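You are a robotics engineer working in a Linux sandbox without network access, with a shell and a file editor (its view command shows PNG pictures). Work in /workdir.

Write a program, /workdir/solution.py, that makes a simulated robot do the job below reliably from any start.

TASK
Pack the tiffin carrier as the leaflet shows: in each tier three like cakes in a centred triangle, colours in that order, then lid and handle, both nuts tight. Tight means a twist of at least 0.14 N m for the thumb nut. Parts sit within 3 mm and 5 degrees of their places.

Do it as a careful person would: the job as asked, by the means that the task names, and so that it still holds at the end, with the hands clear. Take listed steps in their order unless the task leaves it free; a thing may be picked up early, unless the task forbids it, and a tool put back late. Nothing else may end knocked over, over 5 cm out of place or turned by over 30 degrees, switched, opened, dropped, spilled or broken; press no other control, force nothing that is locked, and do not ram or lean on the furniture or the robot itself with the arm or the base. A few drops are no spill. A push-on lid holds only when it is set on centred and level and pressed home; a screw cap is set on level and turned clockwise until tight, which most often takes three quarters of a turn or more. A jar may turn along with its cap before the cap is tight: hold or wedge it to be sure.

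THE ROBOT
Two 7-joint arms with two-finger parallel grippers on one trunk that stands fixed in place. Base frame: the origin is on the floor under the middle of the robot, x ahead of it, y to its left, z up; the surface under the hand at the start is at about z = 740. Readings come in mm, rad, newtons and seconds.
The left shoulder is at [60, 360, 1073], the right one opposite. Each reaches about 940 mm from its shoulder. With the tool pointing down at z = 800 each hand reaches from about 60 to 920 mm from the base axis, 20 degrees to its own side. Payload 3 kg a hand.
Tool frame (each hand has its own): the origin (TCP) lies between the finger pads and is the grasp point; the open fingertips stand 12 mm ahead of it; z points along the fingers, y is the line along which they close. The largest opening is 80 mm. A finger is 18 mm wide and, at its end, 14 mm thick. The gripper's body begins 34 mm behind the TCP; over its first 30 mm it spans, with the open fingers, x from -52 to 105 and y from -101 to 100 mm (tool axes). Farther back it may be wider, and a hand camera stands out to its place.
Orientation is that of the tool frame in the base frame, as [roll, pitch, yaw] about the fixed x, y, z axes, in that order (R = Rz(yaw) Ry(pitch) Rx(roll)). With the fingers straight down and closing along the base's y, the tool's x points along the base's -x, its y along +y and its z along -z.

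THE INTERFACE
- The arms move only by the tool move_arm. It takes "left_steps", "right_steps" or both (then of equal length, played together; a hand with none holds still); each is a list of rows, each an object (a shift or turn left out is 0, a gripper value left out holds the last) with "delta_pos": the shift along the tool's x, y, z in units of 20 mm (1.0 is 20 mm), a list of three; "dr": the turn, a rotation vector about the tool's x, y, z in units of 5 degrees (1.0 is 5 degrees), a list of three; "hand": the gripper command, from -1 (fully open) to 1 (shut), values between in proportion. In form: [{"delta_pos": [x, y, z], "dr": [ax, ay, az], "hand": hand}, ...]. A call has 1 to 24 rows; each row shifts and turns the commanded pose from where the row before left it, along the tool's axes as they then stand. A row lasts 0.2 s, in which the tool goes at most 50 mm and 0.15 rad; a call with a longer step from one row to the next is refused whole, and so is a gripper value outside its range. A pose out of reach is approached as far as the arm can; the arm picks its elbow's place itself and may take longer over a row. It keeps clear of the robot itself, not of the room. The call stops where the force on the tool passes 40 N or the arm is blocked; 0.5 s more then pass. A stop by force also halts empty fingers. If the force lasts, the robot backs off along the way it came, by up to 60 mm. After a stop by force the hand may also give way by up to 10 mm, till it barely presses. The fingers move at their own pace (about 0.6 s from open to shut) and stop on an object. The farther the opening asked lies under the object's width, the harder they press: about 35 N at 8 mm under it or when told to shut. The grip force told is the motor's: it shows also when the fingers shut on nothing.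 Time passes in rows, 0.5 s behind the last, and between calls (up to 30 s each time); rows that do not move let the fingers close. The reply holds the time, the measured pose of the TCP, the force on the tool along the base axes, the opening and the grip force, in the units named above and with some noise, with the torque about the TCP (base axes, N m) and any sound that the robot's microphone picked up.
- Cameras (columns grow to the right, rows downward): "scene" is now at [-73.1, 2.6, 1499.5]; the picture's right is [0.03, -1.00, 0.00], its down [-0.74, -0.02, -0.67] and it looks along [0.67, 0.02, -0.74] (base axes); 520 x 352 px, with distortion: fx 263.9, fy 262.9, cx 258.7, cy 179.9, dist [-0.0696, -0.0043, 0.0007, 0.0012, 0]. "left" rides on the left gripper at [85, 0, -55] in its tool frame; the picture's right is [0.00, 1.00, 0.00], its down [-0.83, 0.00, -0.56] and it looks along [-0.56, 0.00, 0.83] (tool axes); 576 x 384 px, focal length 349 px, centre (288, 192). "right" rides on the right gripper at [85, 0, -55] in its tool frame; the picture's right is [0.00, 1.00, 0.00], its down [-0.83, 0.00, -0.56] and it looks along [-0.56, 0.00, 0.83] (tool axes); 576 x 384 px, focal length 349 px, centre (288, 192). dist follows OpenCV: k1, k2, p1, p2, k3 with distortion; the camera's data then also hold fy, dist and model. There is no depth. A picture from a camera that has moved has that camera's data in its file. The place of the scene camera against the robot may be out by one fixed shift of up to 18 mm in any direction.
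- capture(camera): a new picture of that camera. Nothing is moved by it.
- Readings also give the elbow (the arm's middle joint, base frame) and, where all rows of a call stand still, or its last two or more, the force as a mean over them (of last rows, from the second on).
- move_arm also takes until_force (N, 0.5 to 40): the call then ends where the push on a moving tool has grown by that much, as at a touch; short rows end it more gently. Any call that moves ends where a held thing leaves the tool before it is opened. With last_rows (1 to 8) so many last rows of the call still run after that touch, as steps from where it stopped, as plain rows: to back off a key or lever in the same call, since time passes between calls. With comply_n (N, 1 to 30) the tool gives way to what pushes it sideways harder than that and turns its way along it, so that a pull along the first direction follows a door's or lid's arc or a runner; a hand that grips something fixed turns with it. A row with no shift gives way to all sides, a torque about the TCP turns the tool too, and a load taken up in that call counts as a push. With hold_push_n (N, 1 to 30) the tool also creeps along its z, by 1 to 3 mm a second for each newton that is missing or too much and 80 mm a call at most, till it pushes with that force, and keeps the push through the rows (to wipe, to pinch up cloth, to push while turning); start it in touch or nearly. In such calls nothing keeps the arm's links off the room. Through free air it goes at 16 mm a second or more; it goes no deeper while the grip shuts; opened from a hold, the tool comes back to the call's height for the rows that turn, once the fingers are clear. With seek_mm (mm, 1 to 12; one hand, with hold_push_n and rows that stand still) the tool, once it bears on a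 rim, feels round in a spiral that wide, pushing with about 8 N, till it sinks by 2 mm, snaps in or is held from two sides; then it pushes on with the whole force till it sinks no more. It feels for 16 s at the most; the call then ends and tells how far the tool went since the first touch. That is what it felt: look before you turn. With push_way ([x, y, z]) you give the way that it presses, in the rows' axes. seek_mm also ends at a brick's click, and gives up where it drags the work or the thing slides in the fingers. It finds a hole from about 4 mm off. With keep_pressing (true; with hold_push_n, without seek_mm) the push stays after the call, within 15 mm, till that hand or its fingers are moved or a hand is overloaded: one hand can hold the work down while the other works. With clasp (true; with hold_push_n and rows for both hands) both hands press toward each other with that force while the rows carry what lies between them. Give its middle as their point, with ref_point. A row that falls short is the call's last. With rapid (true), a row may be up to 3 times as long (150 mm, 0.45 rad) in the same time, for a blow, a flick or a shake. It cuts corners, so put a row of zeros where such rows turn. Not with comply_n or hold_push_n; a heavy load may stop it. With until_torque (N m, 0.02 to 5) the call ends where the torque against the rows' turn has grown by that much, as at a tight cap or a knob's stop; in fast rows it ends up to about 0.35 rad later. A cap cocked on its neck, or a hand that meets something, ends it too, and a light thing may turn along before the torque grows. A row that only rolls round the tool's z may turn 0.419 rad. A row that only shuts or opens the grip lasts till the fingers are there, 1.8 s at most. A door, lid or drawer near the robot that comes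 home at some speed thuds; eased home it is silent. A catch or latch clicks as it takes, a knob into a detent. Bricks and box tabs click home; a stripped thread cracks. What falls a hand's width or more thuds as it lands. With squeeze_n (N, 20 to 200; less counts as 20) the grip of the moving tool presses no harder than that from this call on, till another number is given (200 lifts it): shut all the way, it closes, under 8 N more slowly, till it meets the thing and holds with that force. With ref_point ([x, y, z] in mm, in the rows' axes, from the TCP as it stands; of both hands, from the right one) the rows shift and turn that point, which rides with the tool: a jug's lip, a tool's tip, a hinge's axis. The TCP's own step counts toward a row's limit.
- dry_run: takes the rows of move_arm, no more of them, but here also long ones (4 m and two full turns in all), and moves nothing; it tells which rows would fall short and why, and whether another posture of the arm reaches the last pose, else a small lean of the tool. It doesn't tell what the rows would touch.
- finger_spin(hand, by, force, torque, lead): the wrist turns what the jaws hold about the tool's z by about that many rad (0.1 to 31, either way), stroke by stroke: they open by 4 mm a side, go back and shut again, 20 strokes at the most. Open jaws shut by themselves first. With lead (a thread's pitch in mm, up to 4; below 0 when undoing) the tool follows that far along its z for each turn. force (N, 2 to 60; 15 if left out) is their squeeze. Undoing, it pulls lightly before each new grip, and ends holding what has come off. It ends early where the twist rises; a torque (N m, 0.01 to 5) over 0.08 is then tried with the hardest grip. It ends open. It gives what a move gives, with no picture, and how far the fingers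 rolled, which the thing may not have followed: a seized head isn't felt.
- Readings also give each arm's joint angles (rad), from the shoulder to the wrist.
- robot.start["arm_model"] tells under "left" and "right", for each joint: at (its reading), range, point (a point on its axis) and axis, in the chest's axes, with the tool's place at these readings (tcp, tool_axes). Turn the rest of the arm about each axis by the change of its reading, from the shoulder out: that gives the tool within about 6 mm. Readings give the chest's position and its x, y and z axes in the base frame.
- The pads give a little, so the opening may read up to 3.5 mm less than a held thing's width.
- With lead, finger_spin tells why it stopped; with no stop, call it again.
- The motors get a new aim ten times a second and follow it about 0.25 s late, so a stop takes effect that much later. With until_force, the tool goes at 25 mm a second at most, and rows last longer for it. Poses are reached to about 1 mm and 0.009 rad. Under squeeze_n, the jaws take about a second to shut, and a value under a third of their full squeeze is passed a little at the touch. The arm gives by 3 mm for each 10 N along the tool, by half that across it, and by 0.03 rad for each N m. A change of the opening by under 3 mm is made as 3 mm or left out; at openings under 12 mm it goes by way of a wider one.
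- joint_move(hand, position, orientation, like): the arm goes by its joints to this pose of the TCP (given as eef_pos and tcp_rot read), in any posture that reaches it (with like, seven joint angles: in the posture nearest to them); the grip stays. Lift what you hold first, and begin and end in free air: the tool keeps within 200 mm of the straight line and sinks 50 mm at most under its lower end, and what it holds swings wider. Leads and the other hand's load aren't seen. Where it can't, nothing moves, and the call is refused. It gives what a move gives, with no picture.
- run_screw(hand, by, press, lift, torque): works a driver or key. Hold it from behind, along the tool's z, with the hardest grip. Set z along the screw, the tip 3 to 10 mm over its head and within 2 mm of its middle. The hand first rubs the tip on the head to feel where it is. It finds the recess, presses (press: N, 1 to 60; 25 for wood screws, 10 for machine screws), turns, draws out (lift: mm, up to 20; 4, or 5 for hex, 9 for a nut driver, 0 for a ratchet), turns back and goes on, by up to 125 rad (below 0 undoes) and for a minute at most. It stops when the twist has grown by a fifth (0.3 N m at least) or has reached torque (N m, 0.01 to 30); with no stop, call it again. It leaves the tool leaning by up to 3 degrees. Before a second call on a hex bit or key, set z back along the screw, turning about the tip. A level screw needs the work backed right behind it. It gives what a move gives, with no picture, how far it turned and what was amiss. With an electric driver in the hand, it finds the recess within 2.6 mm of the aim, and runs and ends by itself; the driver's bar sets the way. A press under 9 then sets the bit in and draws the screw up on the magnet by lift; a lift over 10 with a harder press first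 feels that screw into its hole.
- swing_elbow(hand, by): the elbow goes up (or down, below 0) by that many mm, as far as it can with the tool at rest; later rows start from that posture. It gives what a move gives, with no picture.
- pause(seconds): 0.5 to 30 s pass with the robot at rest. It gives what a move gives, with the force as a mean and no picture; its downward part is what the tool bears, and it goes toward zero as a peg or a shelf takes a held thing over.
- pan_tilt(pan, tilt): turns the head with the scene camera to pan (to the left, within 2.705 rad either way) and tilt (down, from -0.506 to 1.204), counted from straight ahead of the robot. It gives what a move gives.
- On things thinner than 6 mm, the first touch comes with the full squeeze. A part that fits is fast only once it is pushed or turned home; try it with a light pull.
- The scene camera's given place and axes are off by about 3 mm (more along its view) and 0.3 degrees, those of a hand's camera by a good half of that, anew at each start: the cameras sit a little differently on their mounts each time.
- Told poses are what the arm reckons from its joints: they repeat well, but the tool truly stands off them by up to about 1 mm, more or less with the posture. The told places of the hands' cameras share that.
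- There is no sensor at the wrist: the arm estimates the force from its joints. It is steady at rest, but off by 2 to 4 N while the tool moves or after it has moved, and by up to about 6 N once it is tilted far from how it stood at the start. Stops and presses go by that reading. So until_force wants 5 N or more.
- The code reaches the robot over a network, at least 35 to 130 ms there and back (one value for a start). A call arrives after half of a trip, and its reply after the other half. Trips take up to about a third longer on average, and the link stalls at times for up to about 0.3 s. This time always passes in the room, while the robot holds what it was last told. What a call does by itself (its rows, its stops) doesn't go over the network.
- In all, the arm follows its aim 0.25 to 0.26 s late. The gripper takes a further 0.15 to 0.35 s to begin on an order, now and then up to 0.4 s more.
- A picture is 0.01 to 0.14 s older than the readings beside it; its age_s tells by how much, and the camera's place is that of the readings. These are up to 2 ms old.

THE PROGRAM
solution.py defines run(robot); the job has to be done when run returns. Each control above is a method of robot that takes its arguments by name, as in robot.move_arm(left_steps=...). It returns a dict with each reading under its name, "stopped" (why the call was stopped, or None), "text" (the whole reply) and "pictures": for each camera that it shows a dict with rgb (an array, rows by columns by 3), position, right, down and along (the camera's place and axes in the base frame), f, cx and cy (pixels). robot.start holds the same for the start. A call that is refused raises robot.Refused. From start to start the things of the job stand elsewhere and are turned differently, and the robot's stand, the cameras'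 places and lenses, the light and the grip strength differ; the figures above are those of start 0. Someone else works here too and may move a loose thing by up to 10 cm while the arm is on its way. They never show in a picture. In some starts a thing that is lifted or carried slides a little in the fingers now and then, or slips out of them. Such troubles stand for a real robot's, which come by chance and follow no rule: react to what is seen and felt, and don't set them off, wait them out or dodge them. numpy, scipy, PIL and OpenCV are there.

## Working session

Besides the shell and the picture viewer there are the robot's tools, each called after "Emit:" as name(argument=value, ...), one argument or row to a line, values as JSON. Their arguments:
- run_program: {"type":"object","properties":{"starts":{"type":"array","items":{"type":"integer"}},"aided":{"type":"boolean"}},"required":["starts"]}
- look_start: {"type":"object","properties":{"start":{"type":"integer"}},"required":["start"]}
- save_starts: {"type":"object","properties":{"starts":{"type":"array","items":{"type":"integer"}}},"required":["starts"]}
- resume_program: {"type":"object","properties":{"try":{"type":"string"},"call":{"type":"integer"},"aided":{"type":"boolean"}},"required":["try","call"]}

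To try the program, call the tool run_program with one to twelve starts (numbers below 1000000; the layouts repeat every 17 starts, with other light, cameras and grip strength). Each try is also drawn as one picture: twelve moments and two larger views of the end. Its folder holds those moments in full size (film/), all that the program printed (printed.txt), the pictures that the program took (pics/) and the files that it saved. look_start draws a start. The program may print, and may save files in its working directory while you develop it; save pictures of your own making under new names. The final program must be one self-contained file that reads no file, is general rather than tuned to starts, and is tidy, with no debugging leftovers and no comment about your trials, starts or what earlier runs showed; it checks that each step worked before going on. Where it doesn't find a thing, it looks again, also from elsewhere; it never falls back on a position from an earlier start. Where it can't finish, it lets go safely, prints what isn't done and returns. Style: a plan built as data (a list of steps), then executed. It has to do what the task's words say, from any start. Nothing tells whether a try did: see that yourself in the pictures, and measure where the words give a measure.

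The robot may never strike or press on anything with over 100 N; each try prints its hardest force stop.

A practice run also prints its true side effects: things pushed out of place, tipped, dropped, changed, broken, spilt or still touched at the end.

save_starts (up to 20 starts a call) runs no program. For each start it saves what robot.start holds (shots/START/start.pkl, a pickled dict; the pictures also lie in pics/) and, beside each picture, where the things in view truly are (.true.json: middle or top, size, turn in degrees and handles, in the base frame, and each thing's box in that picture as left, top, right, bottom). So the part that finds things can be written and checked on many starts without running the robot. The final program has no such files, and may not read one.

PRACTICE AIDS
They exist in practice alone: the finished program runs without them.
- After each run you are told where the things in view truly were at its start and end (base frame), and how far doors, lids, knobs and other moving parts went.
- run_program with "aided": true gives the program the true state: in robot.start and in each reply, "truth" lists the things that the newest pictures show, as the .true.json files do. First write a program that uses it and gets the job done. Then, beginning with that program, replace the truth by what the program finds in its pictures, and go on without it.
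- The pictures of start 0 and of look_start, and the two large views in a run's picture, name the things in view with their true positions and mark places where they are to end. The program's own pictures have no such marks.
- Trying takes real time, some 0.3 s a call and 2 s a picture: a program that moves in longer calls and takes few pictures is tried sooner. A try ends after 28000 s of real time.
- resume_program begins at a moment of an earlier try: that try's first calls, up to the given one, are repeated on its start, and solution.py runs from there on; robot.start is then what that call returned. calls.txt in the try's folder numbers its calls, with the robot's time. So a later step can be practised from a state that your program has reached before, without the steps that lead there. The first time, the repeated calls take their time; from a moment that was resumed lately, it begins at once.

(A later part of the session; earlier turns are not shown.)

```bash
cd /workdir/dev; cat p5_room.py
```

```text
# ---------------------------------------------------------------- knowing the room

# How far a thing may be off in a fit: sideways, in height, in tilt and in yaw.
STANDING = (5, 0.5, 0.1, 5)
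SURVEY = {'left': (450, 170), 'right': (-360, -80)}


def refine(thing, views, screens):
    """Fits a thing that is known to within a few mm; returns whether the views bear it out."""
    views = [view for view in views if view.shows(thing.skin[::20]).mean() > 0.3]
    views = sorted(views, key=lambda view: norm(view.eye - thing.place))[:3]
    if not views:
        return False
    search(thing, views[:1], screens, side=6)
    turned_any_way = thing.kind.period and len(thing.kind.yaws) == 1
    trials = [Thing(thing.kind, thing.pose @ pose(yaw=turn)) for turn in ((0, 60, 120) if turned_any_way else (0,))]
    for trial in trials:
        if thing.kind.period:
            search(trial, views, screens, yaw=32 if turned_any_way else 4)
            search(trial, views[:1], screens, side=2, yaw=4)
        fit({trial: STANDING}, views, screens, view_spread=1.0 if len(views) > 1 else 0.1)
    best = max(trials, key=lambda trial: trial.support)
    thing.pose, thing.support, thing.seen = best.pose, best.support, best.seen
    return thing.confirmed


class Room:
    """The things on the table as last seen, and the moves and looks that keep clear of them."""

    def __init__(self, robot):
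        readings = dict(robot.start)
        self.arms = [Arm(robot, side, readings) for side in ('left', 'right')]
        self.things, self.packed, self.table_top = [], [], None

    def one(self, kind):
        return next(thing for thing in self.things if thing.kind is kind)

    def loose(self, kind):
        return [thing for thing in self.things if thing.kind is kind and thing not in self.packed]

    def packed_of(self, kind):
        return [thing for thing in self.packed if thing.kind is kind]

    def others(self, *ignored):
        return [thing for thing in self.things if thing not in ignored]

    def cloud(self, *ignored):
        return np.vstack([thing.skin for thing in self.others(*ignored)] + [np.empty((0, 3))])

    def inside_table(self, place):
        """How far the place lies from the table's edge."""
        return cv2.pointPolygonTest(self.table_top, (float(place[0]), float(place[1])), True)

    def off_tray(self, place):
        """How far the place lies outside the tray's edge."""
        trays = [thing for thing in self.things if thing.kind is TRAY]
        column = [box(*((-half, half) for half in TRAY.shape[0].half[:2]), (-1000, 1000))]
        return min((distance_to(column, carried(inverse(tray.pose), place)) for tray in trays), default=np.inf)

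    def on_tray_edge(self, thing):
        """Whether a cake may stand askew, partly on the tray and partly on the table."""
        return thing.kind in CAKES and -4 < self.off_tray(thing.place) < 22 and thing.place[2] < TABLE + 12

    def ground(self, thing):
        """Sets the height of a cake or a loose part to that of what it stands on."""
        if thing in self.packed and thing.kind not in CAKES:
            return
        level = TABLE + TRAY_TOP * np.clip((22 - self.off_tray(thing.place)) / 26, 0, 1) * (thing.kind in (*CAKES, NUT))
        for tier in self.packed:
            if tier.kind in TIERS and thing.kind in CAKES and level_distance(tier.place, thing.place) < 60:
                level = tier.place[2] + TIER_FLOOR
        thing.pose[2, 3] = level

    @staticmethod
    def clearance(arm, tool, gap, cloud, enough=25.0):
        """The least distance from the hand and forearm to the points, counted up to `enough`."""
        near = carried(inverse(tool), cloud[norm(cloud - place_of(tool)) < 280])
        beside = np.abs(near[:, :2]) - enough
        by_fingers = (beside < (11, gap / 2 + 27)).all(1) & (near[:, 2] < 12 + enough)
        by_body = (beside < 110).all(1) & (near[:, 2] < enough - 34)
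        least = distance_to(hand_shape(gap), near[by_fingers | by_body]).min(initial=enough)
        least = min(least, carried(tool, HAND_CORNERS)[:, 2].min() - TABLE - TRAY_TOP)
        return min(least, arm.forearm_clearance(tool, cloud))

    def travel(self, arm, target):
        """Up, across and down to the target, no higher than it takes to clear everything."""
        cloud = self.cloud(arm.load)

        def free(tool):
            if arm.load:
                near = carried(inverse(tool @ arm.hold), cloud)
                near = near[norm(near) < arm.load.kind.radius + 60]
                if distance_to(arm.load.kind.shape, near).min(initial=np.inf) < 12:
                    return False
            return self.clearance(arm, tool, arm.gap, cloud) > 15

        lowest = min(arm.place[2], target[2, 3])
        if level_distance(arm.place, place_of(target)) > 40:
            hanging = arm.place[2] - arm.load.skin[:, 2].min() if arm.load else 12
            lowest = max(lowest, TABLE + TIER_RIM + 10 + hanging)
        for height in np.arange(lowest, max(lowest, 1080) + 1, 15):
            start, end = (arm.within_reach(raised(tool, max(0, height - tool[2, 3]))) for tool in (arm.pose, target))
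            if all(free(tool) for tool in [end, start, *arm.path(start, end, 25)]):
                break
        corners = [start, end, target]
        way = arm.path(start, end, 25)
        if min(arm.ease(tool) for tool in way) < min(3, arm.ease(start), arm.ease(end)):
            corners[1:1] = [arm.within_reach(tool, 25) for tool in way[len(way) // 4::len(way) // 4 + 1]]
        for corner in corners:
            if norm(twist_between(arm.pose, corner) * (1, 1, 1, 100, 100, 100)) > 2.5:
                arm.move(corner, stride=25 if arm.load else 40)

    def park(self, arm):
        rest = tool_pose((450, 520 * arm.sign, 1110))
        if norm(arm.place - place_of(rest)) > 20:
            self.travel(arm, rest)

    def make_way_for(self, arm):
        self.park(next(other for other in self.arms if other is not arm))

    def nearest_arm(self, place):
        return min(self.arms, key=lambda arm: norm(place - arm.shoulder))

    def look_at(self, arm, target, distance, aside=0.0, lean=-10.0):
        """A view of the target from about that distance and direction, counted from the arm's own side."""
        cloud = self.cloud(arm.load)
        changes = itertools.product((0, 40, 80, 140), span(90, 15), span(40, 8))
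        for farther, turn, tip in sorted(changes, key=lambda c: 0.4 * c[0] + 0.5 * abs(c[1]) + abs(c[2])):
            tool = viewing_pose(target, distance + farther, arm.bearing_to(target) + aside + turn, lean + tip)
            if abs(lean + tip) < 36 and arm.ease(tool) > 18 and tool[2, 3] > TABLE + 70:
                if self.clearance(arm, tool, 80, cloud) > 20:
                    self.make_way_for(arm)
                    self.travel(arm, tool)
                    if arm.gap < 70 and not arm.load:
                        arm.set_gap(80)
                    return arm.look()
        raise Trouble(f'the {arm.side} hand has no place to look from')

    def recognise(self, kind, chart, known, level=TABLE):
        """Yields the things of a kind that the chart shows apart from the known ones."""
        for thing in itertools.islice(chart.find(kind, level), STOCK[kind] + 3):
            if not kind.edges:
                yield thing
                continue
            behind_leaflet = thing.place[0] > max((other.place[0] + 60 for other in known if other.kind is LEAFLET), default=np.inf)
            taken = any(other.distance(thing.place + 8 * UP) < 4 for other in known if other.kind is not TRAY)
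            if not behind_leaflet and not taken and self.inside_table(thing.place) > -20:
                if level == TABLE:
                    self.ground(thing)
                if refine(thing, chart.views, known):
                    yield thing

    def survey(self, shift=(0, 0, 0)):
        """Looks over the whole table and notes all the things that are not packed yet."""
        views = []
        for arm in self.arms:
            self.make_way_for(arm)
            arm.set_gap(80)
            outer, inner = SURVEY[arm.side]
            for x, y, lean in ((470, outer, -18), (700, outer, -8), (680, inner, -8), (470, inner, -18)):
                self.travel(arm, tool_pose(vec(x, y, 1105) + shift, 0, lean))
                views.append(arm.look())
        self.read_survey(views)

    def read_survey(self, views):
        chart = Chart(views, (260, -800), (1200, 840))
        bare = cv2.erode(np.uint8(chart.layer('table', TABLE) > 0.5), np.ones((5, 5)))
        contour = max(cv2.findContours(bare, cv2.RETR_EXTERNAL, cv2.CHAIN_APPROX_SIMPLE)[0], key=cv2.contourArea)
        self.table_top = np.float32(chart.low + chart.CELL * cv2.convexHull(contour))
        self.things = list(self.packed)
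        for kind, count in STOCK.items():
            wanted = count - len(self.packed_of(kind))
            for thing in itertools.islice(self.recognise(kind, chart, self.things), wanted):
                self.things.append(thing)

    def missing(self):
        return [kind.name for kind, count in STOCK.items() if sum(thing.kind is kind for thing in self.things) < count]

    def locate(self, arm, thing):
        """Finds a loose thing anew, near where it was last seen; returns the view that shows it."""
        close = 190 + 1.2 * thing.kind.radius
        level = thing.place[2] if thing in self.packed else TABLE
        for distance, aside, lean in ((close, 30, -26), (380, 0, -10), (380, -70, -10)):
            view = self.look_at(arm, thing.place + 10 * UP, distance, aside * arm.sign, lean)
            chart = Chart([view], thing.place - 230, thing.place + 230)
            found = list(self.recognise(thing.kind, chart, self.others(thing), level))
            if found:
                thing.pose = min(found, key=lambda other: norm(other.place - thing.place)).pose
                return view
        raise Trouble(f'the {thing.kind.name} is not where it was')
```

```bash
cd /workdir/dev; cat p6_hands.py
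```

```text
# ---------------------------------------------------------------- taking and setting down

# A grip's openings: to come down with, to ask for, the least and most to expect, and to let go with.
# Its grasps are tool poses in the thing's own frame: fine ones to pack it, rough ones only to fetch it.
# Its play is how far the thing may slide and turn in the fingers, along and about the tool's axes.
Grip = namedtuple('Grip', 'opened shut held released fine rough play')
Stance = namedtuple('Stance', 'cost tool')
Transfer = namedtuple('Transfer', 'cost arm tool gap goal')
Clearing = namedtuple('Clearing', 'cost move blockers')
FAR_LEANS = (14, 24, -14, -24, -35, -45)
EASY_REACH, ROD_REACH, NUT_GRIP = 740.0, 770.0, 15.5
FULL_CARRIER = skin_of([drum(65, (0, 145)), *(drum(6, (0, ROD_TOP), (x, 0)) for x in HOLES)], 10)


def from_above(height, leans, heading=0.0):
    return [tool_pose((height + min(2.5, 0.1 * abs(lean))) * UP - 0.1 * lean * toward(heading), heading, lean) for lean in leans]


def by_the_wall(radius, height, angles, leans):
    return [tool_pose(radius * toward(side * angle) + (height + 0.1 * abs(lean)) * UP, side * (angle + 90), lean)
            for angle in angles for side in (-1, 1) for lean in leans]


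def cake_grip(height):
    return Grip(52, 32.8, (30, 37), 41, from_above(height, (0, 7, -7)), from_above(height - 1.5, FAR_LEANS), (0, 0, 9, 0, 0, 0))


GRIPS = {
    FRAME: Grip(24, 0, (1.2, 7), 24, by_the_wall(63, 21, (45, 70, 90, 110, 135), [0]), [], None),
    **dict.fromkeys(TIERS, Grip(26, 0, (1.2, 7), 16, by_the_wall(62.5, 37, [63], [0]),
                                by_the_wall(62.5, 37, (45, 81, 99, 135), (0, 14, -14)), (6, 1, 8, 0, 12, 5))),
    LID: Grip(56, 0, (29, 38), 52, from_above(28.5, [0]), from_above(28.5, FAR_LEANS), (6, 0.5, 8, 0, 12, 0)),
    HANDLE: Grip(80, 0, (69, 77), 80, from_above(31, (0, 14, -14), 90), from_above(31, FAR_LEANS, 90), (6, 0.5, 8, 0, 15, 0)),
    NUT: Grip(44, 0, (21, 29), 36, from_above(NUT_GRIP, [0]), from_above(NUT_GRIP, FAR_LEANS), (6, 0.5, 6, 0, 12, 0)),
    ANG_KU: cake_grip(19), PANDAN: cake_grip(22), APAM: cake_grip(22),
}


def cheapest(choices):
    return min(choices, key=lambda choice: choice.cost, default=None)


class Hands(Room):
    """Chooses arms and grasps, takes things and stands them on the table."""

    def __init__(self, robot):
        super().__init__(robot)
        self.chance, self.restlessness = np.random.default_rng(1), 0.0

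    @staticmethod
    def reachable(arm, kind, where, grasp):
        """Yields the tool poses for a grasp, over the turns that leave a thing at `where` looking the same."""
        for turn in range(0, 360, kind.period or 10):
            tool = where @ pose(yaw=turn) @ grasp
            ease = min(arm.ease(tool), arm.ease(raised(tool, 60)))
            if ease > 5:
                across = max(0, -arm.sign * tool[1, 3])
                yield Stance(abs(arm.wrist_turn(tool)) / 30 + max(0, 30 - ease) / 2 + tilt_of(tool) / 4 + across / 50, tool)

    def approaches(self, thing):
        """All the arms and tool poses that could grip the thing if nothing stood around it."""
        grasps = GRIPS[thing.kind].fine + GRIPS[thing.kind].rough
        return [(arm, stance.tool) for grasp in grasps for arm in self.arms
                for stance in self.reachable(arm, thing.kind, thing.pose, grasp)]

    def movable(self):
        return [thing for thing in self.others(*self.packed) if thing.kind in GRIPS and thing.kind is not FRAME]

    def within_grasp(self, thing):
        """A test of whether a hand could get at the thing past given points, loose things apart."""
        gap, fixed = GRIPS[thing.kind].opened, self.cloud(self.one(FRAME), *self.movable())
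        approaches = self.approaches(thing)
        return lambda points: any(all(self.clearance(arm, tool, gap, cloud) > 5 for cloud in (points, fixed))
                                  for arm, tool in approaches)

    def stance(self, arm, kind, where, grasp, gap, cloud):
        """The best tool pose for a grasp that keeps clear of the points, or None."""
        choices = [Stance(cost + self.chance.uniform(0, self.restlessness), tool)
                   for cost, tool in self.reachable(arm, kind, where, grasp)]
        cloud = cloud[(level_distance(cloud, place_of(where)) < 300) | (cloud[:, 2] > TABLE + 100)]
        clear = []
        for cost, tool in sorted(choices, key=lambda choice: choice.cost):
            if not clear or cost < cheapest(clear).cost:
                room = self.clearance(arm, tool, gap, cloud, enough=12)
                if room > 1.0:
                    clear.append(Stance(cost + 2 * (12 - room), tool))
        return cheapest(clear)

    def picks(self, thing, where, grasps):
        """Yields the ways to grip a thing that stands at `where`, with the fingers less wide if need be."""
        grip, cloud = GRIPS[thing.kind], self.cloud(thing)
        for arm, grasp in itertools.product(self.arms, grasps):
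            for penalty, gap in ((0, grip.opened), (30, grip.released)):
                pick = self.stance(arm, thing.kind, where, grasp, gap, cloud)
                if pick:
                    yield Transfer(pick.cost + penalty, arm, pick.tool, gap, None)
                    break

    def transfer(self, thing, where, goals, grasps, avoid=()):
        """The best way from `where` to the first of the goals that the thing can be taken to, or None."""
        picks = sorted(self.picks(thing, where, grasps), key=lambda pick: pick.cost)[:10]
        cloud = np.vstack([self.cloud(thing), *avoid])
        for goal in goals if picks else ():
            ways = []
            for pick in picks:
                grasp = inverse(where) @ pick.tool
                put = self.stance(pick.arm, thing.kind, goal, grasp, GRIPS[thing.kind].released, cloud)
                if put:
                    ways.append(pick._replace(cost=pick.cost + put.cost, goal=put.tool @ inverse(grasp)))
            if ways:
                return cheapest(ways)
        return None

    def free_spots(self, thing, arms, avoid=()):
        """Yields poses on the bare table within reach of these arms, roomy and near ones first."""
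        grid = np.array([(x, y, TABLE) for x in range(360, 860, 20) for y in range(-600, 601, 20)])
        reach = np.max([level_distance(grid, arm.shoulder) for arm in arms], 0)
        taken = cKDTree(np.vstack([self.cloud(thing), *avoid])[:, :2])
        inside = np.array([self.inside_table(spot) for spot in grid]) - thing.kind.radius
        strain = np.maximum(0, 220 - level_distance(grid, self.one(FRAME).place)) + np.maximum(0, reach - EASY_REACH + 40)
        foot, spots = np.unique((thing.kind.skin * (1, 1, 0) / 12).round() * 12, axis=0), []
        for turn in (0, 45, 90, 135) if thing.kind.period else (0,):
            yaw = yaw_of(thing.pose) + turn
            covered = grid[:, None] + carried(pose(yaw=yaw), foot)
            room = np.minimum(taken.query(covered[..., :2], distance_upper_bound=70)[0].min(1), inside)
            cost = level_distance(grid, thing.place) + 3 * strain - 6 * np.minimum(room, 70)
            spots += [(cost[k], grid[k], yaw) for k in np.flatnonzero((room > 24) & (reach < EASY_REACH + 50))]
        tried = []
        for _, place, yaw in sorted(spots, key=lambda spot: spot[0]):
            if len(tried) < 40 and all(norm(place - other) > 45 or yaw != turned for other, turned in tried):
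                tried.append((place, yaw))
                yield pose(place, yaw)

    def hover(self, way, thing, earlier_view):
        """Measures the thing once more from just above it; returns whether it is still there."""
        arm, screens = way.arm, self.others(thing)
        self.travel(arm, raised(way.tool, 50))
        arm.set_gap(way.gap)
        view, found = arm.look(), Thing(thing.kind, thing.pose)
        search(found, [view], screens, side=5)
        fit({found: STANDING}, [view], screens)
        LOG('under', arm, thing, found)  # DEV
        if not found.confirmed:
            return False
        if norm(found.place - thing.place) < 3:
            fit({found: STANDING}, [view, earlier_view], screens, view_spread=0.3)
        thing.pose = found.pose
        self.ground(thing)
        return True

    def take(self, thing, plan):
        """Finds the thing and grips it by the way that plan() gives; returns that way, or None if there is none."""
        way = plan()
        for looked_before in range(5):
            arm, known = way.arm if way else self.nearest_arm(thing.place), thing.place
            view = self.locate(arm, thing)
            if looked_before and norm(thing.place - known) < 6:
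                way = way._replace(tool=shifted(way.tool, thing.place - known))
            else:
                way = plan()
            if not way:
                return None
            grasp = inverse(thing.pose) @ way.tool
            if way.arm is arm and self.hover(way, thing, view):
                self.close_on(arm, thing, thing.pose @ grasp)
                LOG('taken', arm, thing, way.cost)  # DEV
                return way
        raise Trouble(f'the {thing.kind.name} is not under the hand')

    def close_on(self, arm, thing, tool):
        arm.settle(raised(tool, 28), within=1.0)
        if arm.press(tool, 8):
            raise Trouble(f'the fingers met something above the {thing.kind.name}')
        arm.settle(tool, within=0.8)
        (arm.pinch if thing.kind in CAKES else arm.set_gap)(GRIPS[thing.kind].shut)
        arm.take_up(thing)
        if thing.kind in CAKES:
            arm.hold[1, 3] = 0
        self.check_grip(arm)

    @staticmethod
    def check_grip(arm):
        least, most = GRIPS[arm.load.kind].held
        if not (arm.holding and least < arm.gap < most):
            raise Trouble(f'the {arm.load.kind.name} is not in the hand')

    def lift(self, arm):
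        arm.move(raised(arm.pose, 25), stride=10)
        self.check_grip(arm)

    def lower(self, arm, goal):
        """Lowers the load until it rests at the goal; cakes are too soft to be set down by touch."""
        tool = goal @ inverse(arm.hold)
        if arm.load.kind in CAKES:
            arm.settle(raised(tool, 6))
            arm.settle(tool)
            return
        if not arm.press(raised(tool, 8), 10, stride=5):
            arm.settle(raised(tool, 8))
            arm.press(raised(tool, -8), 6, stride=1.5)

    @staticmethod
    def let_go(arm):
        released, arm.load = GRIPS[arm.load.kind].released, None
        arm.set_gap(released)
        arm.move(raised(arm.pose, 45), stride=12)

    def clear_way(self, thing):
        """If other loose things keep the hands from the thing, sets the fewest of them aside."""
        gap, near = GRIPS[thing.kind].opened, [other for other in self.movable() if other is not thing]
        fixed, best = self.cloud(thing, *near), Clearing(np.inf, None, [])
        for arm, tool in self.approaches(thing):
            if best.cost and self.clearance(arm, tool, gap, fixed) > 1:
                blockers = [other for other in near if self.clearance(arm, tool, gap, other.skin) < 1]
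                best = cheapest([best, Clearing(len(blockers), tool, blockers)])
        for other in best.blockers:
            self.set_aside(other, avoid=[carried(best.move, skin_of(hand_shape(gap), 12))])

    def set_aside(self, thing, avoid=(), suits=np.any):
        """Stands the thing on a free spot of the table that suits the purpose."""
        grasps = GRIPS[thing.kind].fine + GRIPS[thing.kind].rough

        def plan():
            pickers = {pick.arm for pick in self.picks(thing, thing.pose, grasps)}
            teams = [[arm] for arm in self.arms if arm in pickers] + [self.arms]
            spots = (spot for arms in teams for spot in self.free_spots(thing, arms, avoid))
            return self.transfer(thing, thing.pose, filter(suits, spots), grasps, avoid)

        way = self.take(thing, plan)
        if not way:
            raise Trouble(f'there is no way to fetch the {thing.kind.name}')
        self.lift(way.arm)
        self.stand(way.arm, way.goal)

    def stand(self, arm, goal):
        self.travel(arm, raised(goal @ inverse(arm.hold), 25))
        self.check_grip(arm)
        self.lower(arm, goal)
        self.let_go(arm)

    def free_hand(self, arm):
        """Stands whatever the hand still carries on the table, and takes the hand out of the way."""
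        load = arm.load
        if load and arm.holding and load.place[2] > TABLE + TRAY_TOP + 2:
            arm.move(raised(arm.pose, 15), stride=5)
            spots = (self.stance(arm, load.kind, spot, inverse(arm.hold), GRIPS[load.kind].released, self.cloud(load))
                     for spot in self.free_spots(load, [arm]))
            spot = next(filter(None, spots), None)
            if spot:
                self.stand(arm, spot.tool @ arm.hold)
        arm.load = None
        if arm.holding:
            arm.set_gap(arm.gap + 9)
        self.park(arm)

    def calibrate(self, arm):
        """Finds how the camera truly sits on the hand, by viewing the frame from several sides."""
        frame = self.one(FRAME)
        views = [self.look_at(arm, frame.place + 60 * UP, 270, aside * arm.sign, lean)
                 for aside, lean in ((80, -12), (0, 15), (0, -25), (-90, -12), (-175, -12))]
        sightings = [Thing(FRAME, frame.pose) for _ in views]
        for sighting, view in zip(sightings, views):
            search(sighting, [view], self.others(frame), side=10, yaw=2)
            fit({sighting: STANDING}, [view], self.others(frame))
        correction = fit({frame: STANDING}, views, self.others(frame), view_spread=0.3, mount_spread=2,
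                         drifts=[frame.place - sighting.place for sighting in sightings])
        if frame.support < 0.75:
            raise Trouble('the views of the frame do not agree')
        arm.mount = arm.mount + correction

    def frame_strain(self, shift):
        """What it costs to work with the frame shifted so: the way there, and stretching for it."""
        centre, *rods = carried(self.one(FRAME).pose, [(x, 0, 0) for x in (0, *HOLES)]) + shift
        near, far = sorted(level_distance(centre, arm.shoulder) for arm in self.arms)
        rod = max(min(level_distance(rod, arm.shoulder) for arm in self.arms) for rod in rods)
        way = norm(shift) + 40 * shift.any()
        return way + 4 * max(0, far - EASY_REACH) + 15 * max(0, rod - ROD_REACH, near - EASY_REACH)

    def frame_track(self, shift):
        """Points on the table that the frame would pass over."""
        outline = carried(self.one(FRAME).pose, np.vstack([circle(65, 0, 40), *(circle(14, 0, 8, (x, 0)) for x in HOLES)]))
        return np.vstack([outline + share * shift for share in np.linspace(0, 1, int(norm(shift) / 10) + 1)])

    def plan_drag(self, suits=lambda shift: True):
        """The best shift of the frame that suits the purpose, and the things that stand in its way."""
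        frame, best = self.one(FRAME), Clearing(np.inf, vec(0, 0, 0), [])
        feet = {thing: cKDTree(thing.skin[:, :2]) for thing in self.others(frame)}
        apart = {thing: foot.query(self.frame_track(best.move)[:, :2])[0].min() for thing, foot in feet.items()}
        yielding = {thing for thing in self.movable() if self.within_grasp(thing)(frame.skin)}
        shifts = [vec(x, y, 0) for x in range(-225, 46, 15) for y in range(-240, 241, 15)]
        for shift in sorted(shifts, key=self.frame_strain):
            if self.frame_strain(shift) >= best.cost:
                break
            track = self.frame_track(shift)[:, :2]
            blockers = [thing for thing, foot in feet.items() if foot.query(track, distance_upper_bound=40)[0].min()
                        < min(apart[thing] - 1, 35 if thing in yielding else 14)]
            cost = self.frame_strain(shift) + 50 * len(blockers)
            if cost < best.cost and set(blockers) <= yielding and self.inside_table(frame.place + shift) > 100 and suits(shift):
                best = Clearing(cost, shift, blockers)
        return best

    def frame_space(self, shift):
        """Points that are to be kept free: the frame's track, and room to work at its end."""
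        return [self.frame_track(shift), self.one(FRAME).place + shift + circle(150, 0, 60)]

    def drag_frame(self, drag):
        frame = self.one(FRAME)
        if not drag.move.any():
            return
        goal = shifted(frame.pose, drag.move)
        for thing in drag.blockers:
            self.set_aside(thing, self.frame_space(drag.move))
        way = self.take(frame, lambda: self.transfer(frame, frame.pose, [goal], GRIPS[FRAME].fine))
        if not way or level_distance(frame.place + drag.move, place_of(goal)) > 10:
            raise Trouble('the frame cannot be slid as planned')
        gripped = way.arm.pose
        for shift in (3 * UP, 3 * UP + drag.move, drag.move):
            way.arm.move(shifted(gripped, shift), stride=8)
        self.let_go(way.arm)
        self.locate(way.arm, frame)

    def make_room(self):
        """Slides the frame to where the hands can work on it, fetching first what the carrier would hem in."""
        frame = self.one(FRAME)
        for _ in range(6):
            drag = self.plan_drag()
            carrier = carried(frame.pose, FULL_CARRIER) + drag.move
            tests = {thing: self.within_grasp(thing) for thing in self.movable() if thing not in drag.blockers}
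            thing = next((thing for thing, test in tests.items() if not test(carrier) and test(carrier[:0])), None)
            if not thing:
                break
            space = self.frame_space(drag.move)
            self.drag_frame(self.plan_drag(lambda shift: tests[thing](frame.skin + shift)))
            self.clear_way(thing)
            self.set_aside(thing, space)
        self.drag_frame(self.plan_drag())
```

```bash
cd /workdir/dev; cat p7_pack.py p8_plan.py rec.py sim.py; cat ../tmp/t25.py ../tmp/t26.py ../tmp/simall.sh; cat e5_body.py; cat ../tmp/ed.py
```

```text
# ---------------------------------------------------------------- packing

# How far a thing may be off in a fit: a part of the carrier, one just set down, one in the hand.
NUDGED, JUST_SET, CAKE_SET = (1.5, 0.4, 0.1, 0.5), (3, 2, 1, 2), (3, 0.02, 0.1, 1)
IN_HAND, CAKE_IN_HAND = (2, 2, 1.5, 3), (0.02, 3, 0.1, 1)
STROKE, TIGHT = 114.0, 0.2


def levelled(matrix):
    return pose(place_of(matrix), yaw_of(matrix))


class Packer(Hands):
    """Builds the carrier up, one part at a time."""

    def find_parts(self):
        for shift in ((0, 0, 0), (-40, 60, -30), (30, -70, 10)):
            self.survey(vec(*shift))
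            if self.packed:
                self.find_carrier()
            if not self.missing():
                return
        raise Trouble('not found: ' + ', '.join(self.missing()))

    def ready_frame(self):
        self.make_room()
        frame = self.one(FRAME)
        for arm in self.arms:
            if not arm.mount.any():
                self.calibrate(arm)
        if toward(yaw_of(frame.pose) + 90)[0] < 0:
            frame.pose = frame.pose @ pose(yaw=180)
        self.packed = [frame]

    def find_carrier(self):
        """Finds the carrier anew, and any cake that has fallen into its top tier."""
        top = self.carrier()[-1]
        arm = self.nearest_arm(top.place)
        views = [self.look_at(arm, top.place + 30 * UP, 300, aside * arm.sign, -25) for aside in (10, -80)]
        chart = Chart(views, top.place - 200, top.place + 200)
        found = next(self.recognise(top.kind, chart, self.others(*self.packed), top.place[2]), None)
        if found:
            turn = wrap(yaw_of(found.pose) - yaw_of(top.pose), 180) if top.kind.period else 0
            self.shift_packed(pose(found.place * (1, 1, 0), turn) @ pose(-top.place * (1, 1, 0)))
        for kind in CAKES if top.kind in TIERS else ():
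            for cake in self.recognise(kind, chart, self.things, top.place[2] + TIER_FLOOR):
                if kind.name in self.missing() and level_distance(cake.place, top.place) < 50:
                    self.things.append(cake)
                    self.packed.append(cake)
        self.inspect(arm)

    def recover(self):
        """Frees both hands and takes stock afresh; an empty frame may have to be drawn near again."""
        self.restlessness = 3.0
        for arm in self.arms:
            self.free_hand(arm)
        unfilled = len(self.packed) == 1
        if unfilled:
            self.packed = []
        self.find_parts()
        if unfilled:
            self.ready_frame()

    def carrier(self):
        """The parts by which the carrier's place is told: the frame, and the top tier or the lid."""
        return [self.one(FRAME)] + [thing for thing in self.packed if thing.kind in (*TIERS, LID)][-1:]

    def fit_carrier(self, views, fresh=()):
        """Measures the carrier anew, together with fresh parts that have just been set on it."""
        parts = [part for part in self.carrier() if part not in fresh]
        top, trial = parts[-1], Thing(parts[-1].kind, parts[-1].pose)
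        search(trial, views[:1], self.others(top), side=7)
        if norm(trial.place - top.place) > 1.2:
            self.shift_packed(pose(trial.place - top.place))
        for thing in fresh:
            if thing.kind in CAKES:
                self.ground(thing)
            search(thing, views[:1], self.others(thing), side=6)
        freedom = {**dict.fromkeys(parts, NUDGED), **{thing: CAKE_SET if thing.kind in CAKES else JUST_SET for thing in fresh}}
        before = top.place
        fit(freedom, views, self.others(*freedom), view_spread=0.2)
        self.shift_packed(pose(top.place - before), freedom)
        LOG('carrier', self.arms[0], *freedom)  # DEV
        if not top.confirmed:
            raise Trouble('the carrier is not where it was')

    def shift_packed(self, change, but=()):
        for thing in self.packed:
            if thing not in but:
                thing.pose = change @ thing.pose

    def inspect(self, arm, fresh=()):
        top = self.carrier()[-1].place * (1, 1, 0.5) + (TABLE + ROD_TOP) / 2 * UP
        self.fit_carrier([self.look_at(arm, top, 230, aside * arm.sign, -22) for aside in (10, -80)], fresh)

    def sight_load(self, arm):
        """Measures how the load sits in the fingers; returns the view and how far the load had tipped."""
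        self.check_grip(arm)
        view, load = arm.look(), arm.load
        kept, slid = Thing(load.kind, load.pose), Thing(load.kind, load.pose)
        search_in_hand(slid, view, GRIPS[load.kind].play)
        for trial in (kept, slid):
            fit({trial: CAKE_IN_HAND if load.kind in CAKES else IN_HAND}, [view])
        best = slid if slid.seen > 1.15 * kept.seen else kept
        LOG('sight', arm, load, kept, slid)  # DEV
        if not best.confirmed:
            raise Trouble(f'the {load.kind.name} cannot be made out in the hand')
        tipped = math.degrees(norm(twist_between(load.pose, best.pose)[3:]))
        load.pose = best.pose
        arm.take_up(load)
        return view, tipped

    def put(self, arm, base, seat):
        """Brings the load over its seat, aligns it by sight and lowers it there."""
        load, frame = arm.load, self.one(FRAME)

        def over_seat(height):
            goal = levelled(base.pose) @ seat
            return raised(goal, frame.place[2] + height - goal[2, 3]) @ inverse(arm.hold)

        self.travel(arm, over_seat(ROD_TOP + 14))
        self.fit_carrier([self.sight_load(arm)[0]])
        if load.kind.period or load.kind is NUT:
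            meeting = ROD_TOP - (EAR_UNDER if load.kind in TIERS else 0)
            for _ in range(4):
                arm.settle(over_seat(meeting + 7), within=0.45)
                LOG('aligned', arm, twist_between(arm.pose, over_seat(meeting + 7)) * [1, 1, 1, 57, 57, 57])  # DEV
                caught = arm.press(over_seat(meeting - 7), 6 if load.kind is NUT else 8, stride=2)
                LOG('engaged', arm, caught, load)  # DEV
                tipped, sunk = self.sight_load(arm)[1], frame.place[2] + meeting - load.place[2]
                if tipped < 2.5 and (sunk > 2 if load.kind is NUT else not caught):
                    break
                arm.move(over_seat(meeting + 12), stride=8)
                self.fit_carrier([self.sight_load(arm)[0]])
            else:
                raise Trouble(f'the {load.kind.name} does not go onto the rods')
        else:
            arm.settle(over_seat(ROD_TOP + 4), within=0.8)
            arm.move(over_seat(base.place[2] - frame.place[2] + TIER_RIM + 12), stride=15)
            self.fit_carrier([self.sight_load(arm)[0]])
        if load.kind is not NUT:
            self.lower(arm, levelled(base.pose) @ seat)
        LOG('seated', arm, carried(inverse(base.pose), load.place))  # DEV
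        self.let_go(arm)
        load.pose = levelled(base.pose) @ pose(place_of(seat))
        self.packed.append(load)

    def bring(self, things, base, seats):
        """Takes the handiest of these things to the handiest of these seats; returns the arm that did it."""
        kind = things[0].kind

        def way_from(where, thing, seat):
            return self.transfer(thing, where, [levelled(base.pose) @ pose(seat)], GRIPS[kind].fine)

        def direct_way(thing, seat):
            return None if self.on_tray_edge(thing) else way_from(thing.pose, thing, seat)

        thing, seat = min(itertools.product(things, seats), key=lambda pair: getattr(direct_way(*pair), 'cost', np.inf))
        for _ in range(4):
            way = direct_way(thing, seat)
            if way and (kind.period or kind is NUT):
                self.inspect(way.arm)
            way = way and self.take(thing, lambda: direct_way(thing, seat))
            if way:
                self.packed = [other for other in self.packed if other is not thing]
                self.lift(way.arm)
                self.put(way.arm, base, pose(seat, yaw_of(way.goal) - yaw_of(base.pose)))
                return way.arm
            if thing in self.packed:
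                break
            LOG('staging', self.arms[0], thing)  # DEV
            self.clear_way(thing)
            if not direct_way(thing, seat):
                self.set_aside(thing, suits=lambda spot: way_from(spot, thing, seat))
        raise Trouble(f'no arm can pack the {kind.name}')

    def fill(self, kind, base_kind, seats):
        """Brings things of a kind to their seats on the base until each seat is seen to be filled."""
        base, tries = self.one(base_kind), Counter()

        def sits(thing, seat):
            miss = carried(inverse(levelled(base.pose)), thing.place) - seat
            tolerance = 1.8 if kind in CAKES and not tries[thing] else 2.5
            return thing.confirmed and norm(miss[:2]) < tolerance and abs(miss[2]) < 2.5 and tilt_of(thing.pose) < 3

        placed = self.packed_of(kind)
        if placed:
            self.inspect(self.nearest_arm(base.place), placed)
        for _ in range(len(seats) + 5):
            strays = [thing for thing in placed if not any(sits(thing, seat) for seat in seats)]
            empty = [seat for seat in seats if not any(sits(thing, seat) for thing in placed)]
            LOG('fill', self.arms[0], kind.name, [np.round(carried(inverse(levelled(base.pose)), t.place), 1).tolist() for t in placed], len(strays))  # DEV
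            if not empty:
                return
            if strays:
                empty = [min(empty, key=lambda seat: norm(carried(base.pose, seat) - strays[0].place))]
                tries[strays[0]] += 1
            arm = self.bring(strays[:1] or self.loose(kind), base, empty)
            placed = self.packed_of(kind)
            self.inspect(arm, placed)
        raise Trouble(f'a {kind.name} does not stay in its place')

    def sight_nut(self, arm, nut, tool):
        """Measures a nut on its rod from both ends of a stroke; returns how far it stands over the handle."""
        views, handle = [], self.one(HANDLE)
        for turn in (STROKE, 0):
            self.travel(arm, raised(tool @ pose(yaw=turn), 45))
            views.append(arm.look())
        search(nut, views, side=7)
        search(handle, views, [nut], side=7)
        fit({nut: (3, 5, 1, 1), handle: JUST_SET}, views, view_spread=0.2)
        LOG('nut', arm, nut, handle)  # DEV
        if not nut.confirmed:
            self.packed.remove(nut)
            raise Trouble('the thumb nut is not on its rod')
        return nut.place[2] - handle.place[2] - BAR_TOP

    def fasten(self, x):
        """Sets a nut on the rod at x and turns it tight, in strokes that keep the fingers off the handle."""
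        frame = self.one(FRAME)

        def nut_on_rod():
            rod = carried(frame.pose, (x, 0, 0))
            return next((nut for nut in self.packed_of(NUT) if level_distance(nut.place, rod) < 20), None)

        def grasp(heading):
            return tool_pose(nut.place + NUT_GRIP * UP, heading + STROKE / 2)

        if not nut_on_rod():
            self.bring(self.loose(NUT), frame, [vec(x, 0, NUT_START)])
        nut = nut_on_rod()
        arm, heading = max(itertools.product(self.arms, (yaw_of(frame.pose), yaw_of(frame.pose) + 180)),
                           key=lambda way: min(way[0].ease(grasp(way[1] - turn)) for turn in (0, STROKE / 2, STROKE)))
        self.make_way_for(arm)
        arm.set_gap(GRIPS[NUT].opened)
        self.sight_nut(arm, nut, grasp(heading))
        arm.settle(raised(grasp(heading), 15), within=0.8)
        if arm.press(grasp(heading), 8):
            raise Trouble('the fingers met something above the thumb nut')
        arm.settle(grasp(heading))
        stalls = 0
        for _ in range(40):
            reply = arm.call('finger_spin', hand=arm.side, by=math.radians(STROKE), torque=TIGHT, lead=THREAD_PITCH)
            nut.pose = raised(nut.pose, -THREAD_PITCH * reply['fingers rolled'] / math.tau)
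            LOG('stroke', arm, reply['fingers rolled'], reply['stopped'], {k: v for k, v in reply.items() if not k.startswith(('left', 'right', 'truth', 'text', 'chest', 'head', 'pict', 'stops', 'time', 'fingers', 'stopped'))})  # DEV
            stalls = stalls + 1 if reply['fingers rolled'] < 0.9 * math.radians(STROKE) else 0
            if stalls == 2:
                break
            arm.move(grasp(heading))
        arm.move(raised(arm.pose, 45), stride=12)
        if stalls < 2 or self.sight_nut(arm, nut, grasp(heading)) > 1.5:
            raise Trouble('the thumb nut is not tight on the handle')

    def withdraw(self):
        for arm in self.arms:
            self.free_hand(arm)


# ---------------------------------------------------------------- the plan

Step = namedtuple('Step', 'name action arguments', defaults=[()])
TRIANGLE = [26 * toward(angle) + TIER_FLOOR * UP for angle in (90, 210, 330)]
TRIES = 5

PLAN = [
    Step('find the parts', Packer.find_parts),
    Step('stand the frame within reach', Packer.ready_frame),
    Step('green tier onto the rods', Packer.fill, (GREEN_TIER, FRAME, [DISH_FLOOR * UP])),
    Step('three red cakes', Packer.fill, (ANG_KU, GREEN_TIER, TRIANGLE)),
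    Step('pink tier onto the rods', Packer.fill, (PINK_TIER, FRAME, [(DISH_FLOOR + TIER_PITCH) * UP])),
    Step('three green cakes', Packer.fill, (PANDAN, PINK_TIER, TRIANGLE)),
    Step('cream tier onto the rods', Packer.fill, (CREAM_TIER, FRAME, [(DISH_FLOOR + 2 * TIER_PITCH) * UP])),
    Step('three yellow cakes', Packer.fill, (APAM, CREAM_TIER, TRIANGLE)),
    Step('lid', Packer.fill, (LID, CREAM_TIER, [TIER_PITCH * UP])),
    Step('handle', Packer.fill, (HANDLE, FRAME, [HANDLE_SEAT * UP])),
    Step('first thumb nut', Packer.fasten, (HOLES[0],)),
    Step('second thumb nut', Packer.fasten, (HOLES[1],)),
]


def carry_out(packer, step):
    """Does a step, taking stock afresh after each setback; returns whether it got done."""
    TAG[0] = step.name  # DEV
    for setbacks in range(TRIES):
        try:
            if setbacks:
                packer.recover()
            step.action(packer, *step.arguments)
            return True
        except Trouble as trouble:
            print(f'{step.name}: {trouble}')
            note('TROUBLE', packer.arms[0].readings['time'], trouble)  # DEV
    return False


def run(robot):
    packer = Packer(robot)
    ROOM.append(packer)  # DEV
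    undone = list(itertools.dropwhile(functools.partial(carry_out, packer), PLAN))
    packer.withdraw()
    print('Not done: ' + ', '.join(step.name for step in undone) if undone else 'The carrier is packed.')


# ---- dev recording
import pickle
np.set_printoptions(suppress=True, precision=2, linewidth=170)
SHOTS = []
TAG = ['']
ROOM = []
def _look(self):
    r = self.robot.capture(camera=self.side)
    r['state'] = {k: v for k, v in self.readings.items() if k.startswith(('left_', 'right_', 'time'))}
    r['mount'], r['balance'] = self.mount.copy(), self.balance
    r['things'] = [(t.kind.name, t.pose.copy(), t in ROOM[0].packed, t is self.load) for t in ROOM[0].things] if ROOM else []
    SHOTS.append((TAG[0], self.side, r))
    return View(r['pictures'][self.side], self.pose, self.gap, self.mount, self.balance)
Arm.look = _look
def save(): pickle.dump(SHOTS, open('shots.pkl', 'wb'))
def say(arm, tag=''):
    p = arm.pose
    print(arm.side[0], tag, place_of(p), 'h %.2f tilt %.2f' % (heading_of(p), tilt_of(p)), 'F', arm.reading('contact_force'), 'M', arm.reading('moment'), 'gap', arm.gap, 'grip', arm.reading('grip_force'), 't', arm.readings['time'], str(arm.readings['stopped'] or '')[:150])
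def truth(robot, name=''):
    return [t for t in robot.capture(camera='scene')['truth'] if name in t['name']]
def show_truth(robot, name=''):
    for t in truth(robot, name): print('   ', {k: v for k, v in t.items() if k not in ('box', 'size')})
NOTES = []
def note(*a): NOTES.append(' '.join(map(str, a)))
def _fmt(x, arm):
    if isinstance(x, Thing):
        h = inverse(arm.pose) @ x.pose
        return '%s %s yaw %.1f %s tilt %.1f sup %.2f/%d' % (x.kind.name, x.place, yaw_of(x.pose), 'in hand %s' % place_of(h) if norm(place_of(h)) < 120 else '', tilt_of(x.pose), x.support, x.seen)
    return '%.2f' % x if isinstance(x, float) else str(x)
def LOG(tag, arm, *items):
    note('[%d]' % (len(SHOTS) - 1), '%.0fs' % arm.readings['time'], arm.side[0], tag, 'gap %.1f grip %.1f Fz %.1f' % (arm.gap, arm.reading('grip_force'), arm.reading('contact_force')[2]), '\n        '.join(_fmt(x, arm) for x in items))
CALLS = []
_call = Arm.call
def _logged(self, control, **a):
    r = _call(self, control, **a)
    rows = a.get(self.side + '_steps', [])
    CALLS.append('[%d] %.1f %s %s n%d %s %s -> %s h %.1f t %.1f F %s M %s gap %.1f grip %.1f %s' % (len(SHOTS) - 1, r['time'], self.side[0], control, len(rows), [round(40 - 40 * x['hand'], 1) for x in rows if 'hand' in x] or '', {k: v for k, v in a.items() if 'steps' not in k} or '', self.place, heading_of(self.pose), tilt_of(self.pose), self.reading('contact_force'), self.reading('moment'), self.gap, self.reading('grip_force'), (r['stopped'] or '')[:110] + ''.join(' <%s: %s>' % (k, str(v)[:150]) for k, v in r.items() if not k.startswith(('left_', 'right_', 'time', 'chest', 'head', 'stopped', 'text', 'pictures', 'truth')))))
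    return r
Arm.call = _logged
def save():
    pickle.dump(SHOTS, open('shots.pkl', 'wb')); open('notes.txt', 'w').write('\n'.join(NOTES) + '\n'); open('log.txt', 'w').write('\n'.join(CALLS) + '\n')
exec(open('/workdir/dev/lab.py').read())
import time
class Bot:
    class Refused(Exception): pass
    def __init__(s,state):
        s.start={'chest position':[0,0,1073],'pictures':{c:{'rgb':np.zeros((8,8,3),np.uint8)} for c in ('left','right')},**state}
        s.r=dict(s.start); s.r['time']=0; s.H=None; s.worst=(99,''); s.events=[]
        for c,y in (('left',520),('right',-520)): s.set(c,tool_pose((450,y,1110))); s.r[c+'_finger_gap']=80; s.r[c+'_grip_force']=0
        s.start=dict(s.r)
    def set(s,c,p): s.r[c+'_eef_pos']=place_of(p); s.r[c+'_tcp_rot']=Rotation.from_matrix(p[:3,:3]).as_euler('xyz')
    def pause(s,seconds): s.r['time']+=seconds+.5; return dict(s.r,stopped=None)
    def move_arm(s,**a):
        c='left' if 'left_steps' in a else 'right'; arm=s.H.arms[c=='right']; p=arm.pose; rows=a[c+'_steps']; assert len(rows)<=24
        cloud=s.H.cloud(arm.load,s.H.target) if s.check else None
        for r in rows:
            if 'hand' in r:
                g=40-40*r['hand']; t=s.H.target
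                if t and norm(t.place-arm.place)<80 and g<sum(GRIPS[t.kind].held)/2+.1: s.r[c+'_finger_gap']=sum(GRIPS[t.kind].held)/2; s.r[c+'_grip_force']=2
                else: s.r[c+'_finger_gap']=g; s.r[c+'_grip_force']=0
                s.r['time']+=.5
            if 'dr' in r:
                d=np.array(r['delta_pos'])*20; w=np.radians(np.array(r['dr'])*5); assert norm(d)<50 and norm(w)<.15,(d,w)
                p=p@nudged(np.eye(4),np.r_[d,w])
                if arm.ease(p)<-4: s.set(c,p); return dict(s.r,stopped='out of reach %.0f at %s turn %.0f'%(arm.ease(p),place_of(p),arm.wrist_turn(p)))
                if s.check:
                    k=s.H.clearance(arm,p,s.r[c+'_finger_gap'],cloud,10)
                    if k<s.worst[0]: s.worst=(round(k,1),s.H.doing,place_of(p))
            s.r['time']+=.3 if 'until_force' in a else .2
        s.r['time']+=.6; s.set(c,p); return dict(s.r,stopped=None)
Arm.look=lambda self:None
Arm.press=lambda self,target,force,stride=3:(self.move(target if target[2,3]>self.place[2]-15.5 and False else target,stride),False)[1]
class Sim(Packer):
    target=None; doing=''
    def locate(s,arm,thing):
        s.target=None; s.look_at(arm,thing.place+10*UP,190+1.2*thing.kind.radius,30*arm.sign,-26); s.target=thing; s.doing=thing.kind.name
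    def hover(s,way,thing,view): s.travel(way.arm,raised(way.tool,50)); way.arm.set_gap(way.gap); return True
    def fit_carrier(s,views,fresh=()):
        for t in fresh: t.support,t.seen=1,100
    def sight_load(s,arm): return None,0
    def lower(s,arm,goal): arm.move(goal@inverse(arm.hold),8)
    def calibrate(s,arm):
        for aside,lean in ((80,-12),(0,15),(0,-25),(-90,-12),(-175,-12)): s.look_at(arm,s.one(FRAME).place+60*UP,270,aside*arm.sign,lean)
        arm.mount=arm.mount+1e-6
    def drag_frame(s,d):
        p=s.one(FRAME).place; t=time.time(); super().drag_frame(d); d.move.any() and s.robot.events.append('DRAG%s'%d.move[:2])
    def set_aside(s,thing,*a,**k):
        p=thing.place; super().set_aside(thing,*a,**k); s.robot.events.append('%s%s>%s'%(thing.kind.name,p[:2].astype(int),thing.place[:2].astype(int)))
def make(k,check=True,jiggle=None):
    things,top,state=pickle.load(open(f'/workdir/tmp/layout{k}.pkl','rb'))
    b=Bot(state); b.check=check; H=Sim(b); H.robot=b; b.H=H; H.table_top=top
    H.things=[Thing(KINDS[n],p) for n,p in things]
    for t in H.things:
        if t.kind in CAKES: H.ground(t)
    return H
exec(open('/workdir/dev/sim.py').read())
TRIANGLE = [26 * toward(angle) + TIER_FLOOR * UP for angle in (90, 210, 330)]
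for k in eval(sys.argv[1]):
    H=make(k,len(sys.argv)>2); t0=time.time(); msg='ok'
    try:
        H.ready_frame()
        for n,(kind,cake) in enumerate(zip(TIERS,CAKES)):
            H.fill(kind,FRAME,[(8+42*n)*UP],2); H.fill(cake,kind,TRIANGLE,2)
        H.fill(LID,CREAM_TIER,[42*UP],2); H.fill(HANDLE,FRAME,[164*UP],2)
        H.fill(NUT,FRAME,[vec(x,0,180) for x in HOLES],2)
    except Trouble as e: msg='FAIL %s %s'%(e,H.target.place if H.target else '')
    print(k,msg,'%.0fs cpu %.0fs'%(H.robot.r['time'],time.time()-t0),H.robot.worst,' '.join(H.robot.events),flush=True)
    if msg!='ok': pickle.dump([(t.kind.name,t.pose,t in H.packed) for t in H.things],open(f'/workdir/tmp/fail{k}.pkl','wb'))
exec(open('/workdir/dev/sim.py').read())
def failed(k):
    H=make(k); H.things=[]
    for n,p,pk in pickle.load(open(f'/workdir/tmp/fail{k}.pkl','rb')):
        H.things.append(Thing(KINDS[n],p)); 
        if pk: H.packed.append(H.things[-1])
    return H
for k,name,xy in ((0,'handle',(503,96)),(6,'handle',(566,54)),(2,'red cake',(818,-46)),(4,'green cake',(832,16)),(3,'pink tier',(850,-155)),(10,'pink tier',(855,-196))):
    H=failed(k); t=min(H.loose(KINDS[name]),key=lambda t:norm(t.place[:2]-xy)); g=GRIPS[t.kind]; cloud=H.cloud(t)
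    print(k,name,'yaw %.0f'%yaw_of(t.pose),'frame',H.one(FRAME).place,'leaflet',H.one(LEAFLET).place,'spots',[len(list(H.free_spots(t,a))) for a in ([H.nearest_arm(t.place)],H.arms)])
    for arm in H.arms:
        R=[]
        for gi,grasp in enumerate(g.fine+g.rough):
            for turn in range(0,360,t.kind.period or 10):
                tool=t.pose@pose(yaw=turn)@grasp; e=min(arm.ease(tool),arm.ease(raised(tool,60)))
                if e>-15: R.append((min(e-5,H.clearance(arm,tool,g.opened,cloud,12)),gi,round(wrap(heading_of(tool))),round(tilt_of(tool)),round(e)))
        print('   ',arm.side,[(round(r[0],1),*r[1:]) for r in sorted(R)[::-1][:4]])
export OMP_NUM_THREADS=1 OPENBLAS_NUM_THREADS=1; (timeout 3000 python3 tmp/t25.py "range(0,17,2)" $1 > tmp/a.txt 2>&1 &  timeout 3000 python3 tmp/t25.py "range(1,17,2)" $1 > tmp/b.txt 2>&1; wait); cat tmp/a.txt tmp/b.txt | sed 's/np.float64//g; s/  */ /g' | cut -c1-330
def extra(r): return {k: v for k, v in r.items() if not k.startswith(('left', 'right', 'truth', 'text', 'chest', 'head', 'pict', 'stops', 'time'))}
def nt(robot, arm):
    T = robot.capture(camera=arm.side)['truth']
    return [(t['name'][-3:], t['centre'], t['yaw'], t['tilt']) for t in T if ('nut' in t['name'] or 'frame' in t['name']) and t['foot_top_z'][1] > 800]
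def run(robot):
    H = restored(robot); frame = H.one(FRAME); handle = H.one(HANDLE)
    try:
        H.packed.remove(handle); handle.pose = pose((624, 477, 740), -43)
        carry_out(H, PLAN[-3])
        seat = max((vec(x, 0, ROD_TOP) for x in HOLES), key=lambda s: carried(frame.pose, s)[1])
        nut = max(H.loose(NUT), key=lambda t: t.place[1])
        way = H.take(nut, lambda: H.transfer(nut, nut.pose, [levelled(frame.pose) @ pose(seat)], GRIPS[NUT].fine)); arm = way.arm
        H.lift(arm)
        def over(height, off=(0, 0)):
            top = carried(frame.pose, seat * (1, 1, 0)) + vec(*off, height)
            tool = min((tool_pose(top, yaw_of(frame.pose) + flip) for flip in (0, 180)), key=lambda t: abs(arm.wrist_turn(t))) @ pose(yaw=-57)
            return shifted(tool, top - place_of(tool @ arm.hold))
        H.travel(arm, over(ROD_TOP + 14))
        for off in ((1.6, 0), (0, -1.2), (-1.2, 1.2), (0, 2.2), (0, 0), (0, 0)):
            arm.move(over(ROD_TOP + 17), stride=8)
            H.fit_carrier([H.sight_load(arm)[0]])
            arm.settle(over(ROD_TOP + 6, off), within=0.45)
            arm.press(over(ROD_TOP - 7, off), 6, stride=2); a = nut.place - carried(frame.pose, seat); t0 = arm.readings['time']
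            r = arm.call('move_arm', **{arm.side + '_steps': [{'dr': [0, 0, -1]}] * 8 + [{}] * 2}, hold_push_n=6)
            b = nut.place - carried(frame.pose, seat); view, tipped = H.sight_load(arm); H.fit_carrier([view])
            print(off, a, b, nut.place - carried(frame.pose, seat), 'tip %.1f' % tipped, place_of(arm.hold), round(r['time'] - t0), r['stopped'], nt(robot, arm))
            if off == (0, 0) and b[2] < -2.5: break
        else: raise Trouble('no')
        start = arm.pose @ pose(yaw=40); arm.set_gap(33); arm.load = None; arm.move(start); arm.load = None; turned = 0
        for k in range(24):
            r = arm.call('finger_spin', hand=arm.side, by=2.0, torque=0.06, lead=1.0); turned += r['fingers rolled']
            if r['stopped']: break
            arm.move(raised(start, -turned / 6.283))
        print(k, turned, extra(r), nt(robot, arm))
        for q in (0.1, 0.15, 0.2, 0.25, 0.3, 0.4, 0.5, 0.7):
            arm.move(raised(start, -turned / 6.283))
            r = arm.call('finger_spin', hand=arm.side, by=2.0, torque=q, lead=1.0)
            print(q, [str(v)[:60] for v in extra(r).values()], nt(robot, arm))
    except Trouble as e:
        print('TROUBLE', e)
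    finally:
        save()
def sub(f,a,b):
    f='/workdir/dev/'+f; s=open(f).read(); assert s.count(a)==1,(f,a[:60],s.count(a)); open(f,'w').write(s.replace(a,b))
def between(f,a,z,b):
    f='/workdir/dev/'+f; s=open(f).read(); assert s.count(a)==1,(f,a[:60],s.count(a)); i=s.index(a); j=s.index(z,i+1) if z else len(s); open(f,'w').write(s[:i]+b+s[j:])
```

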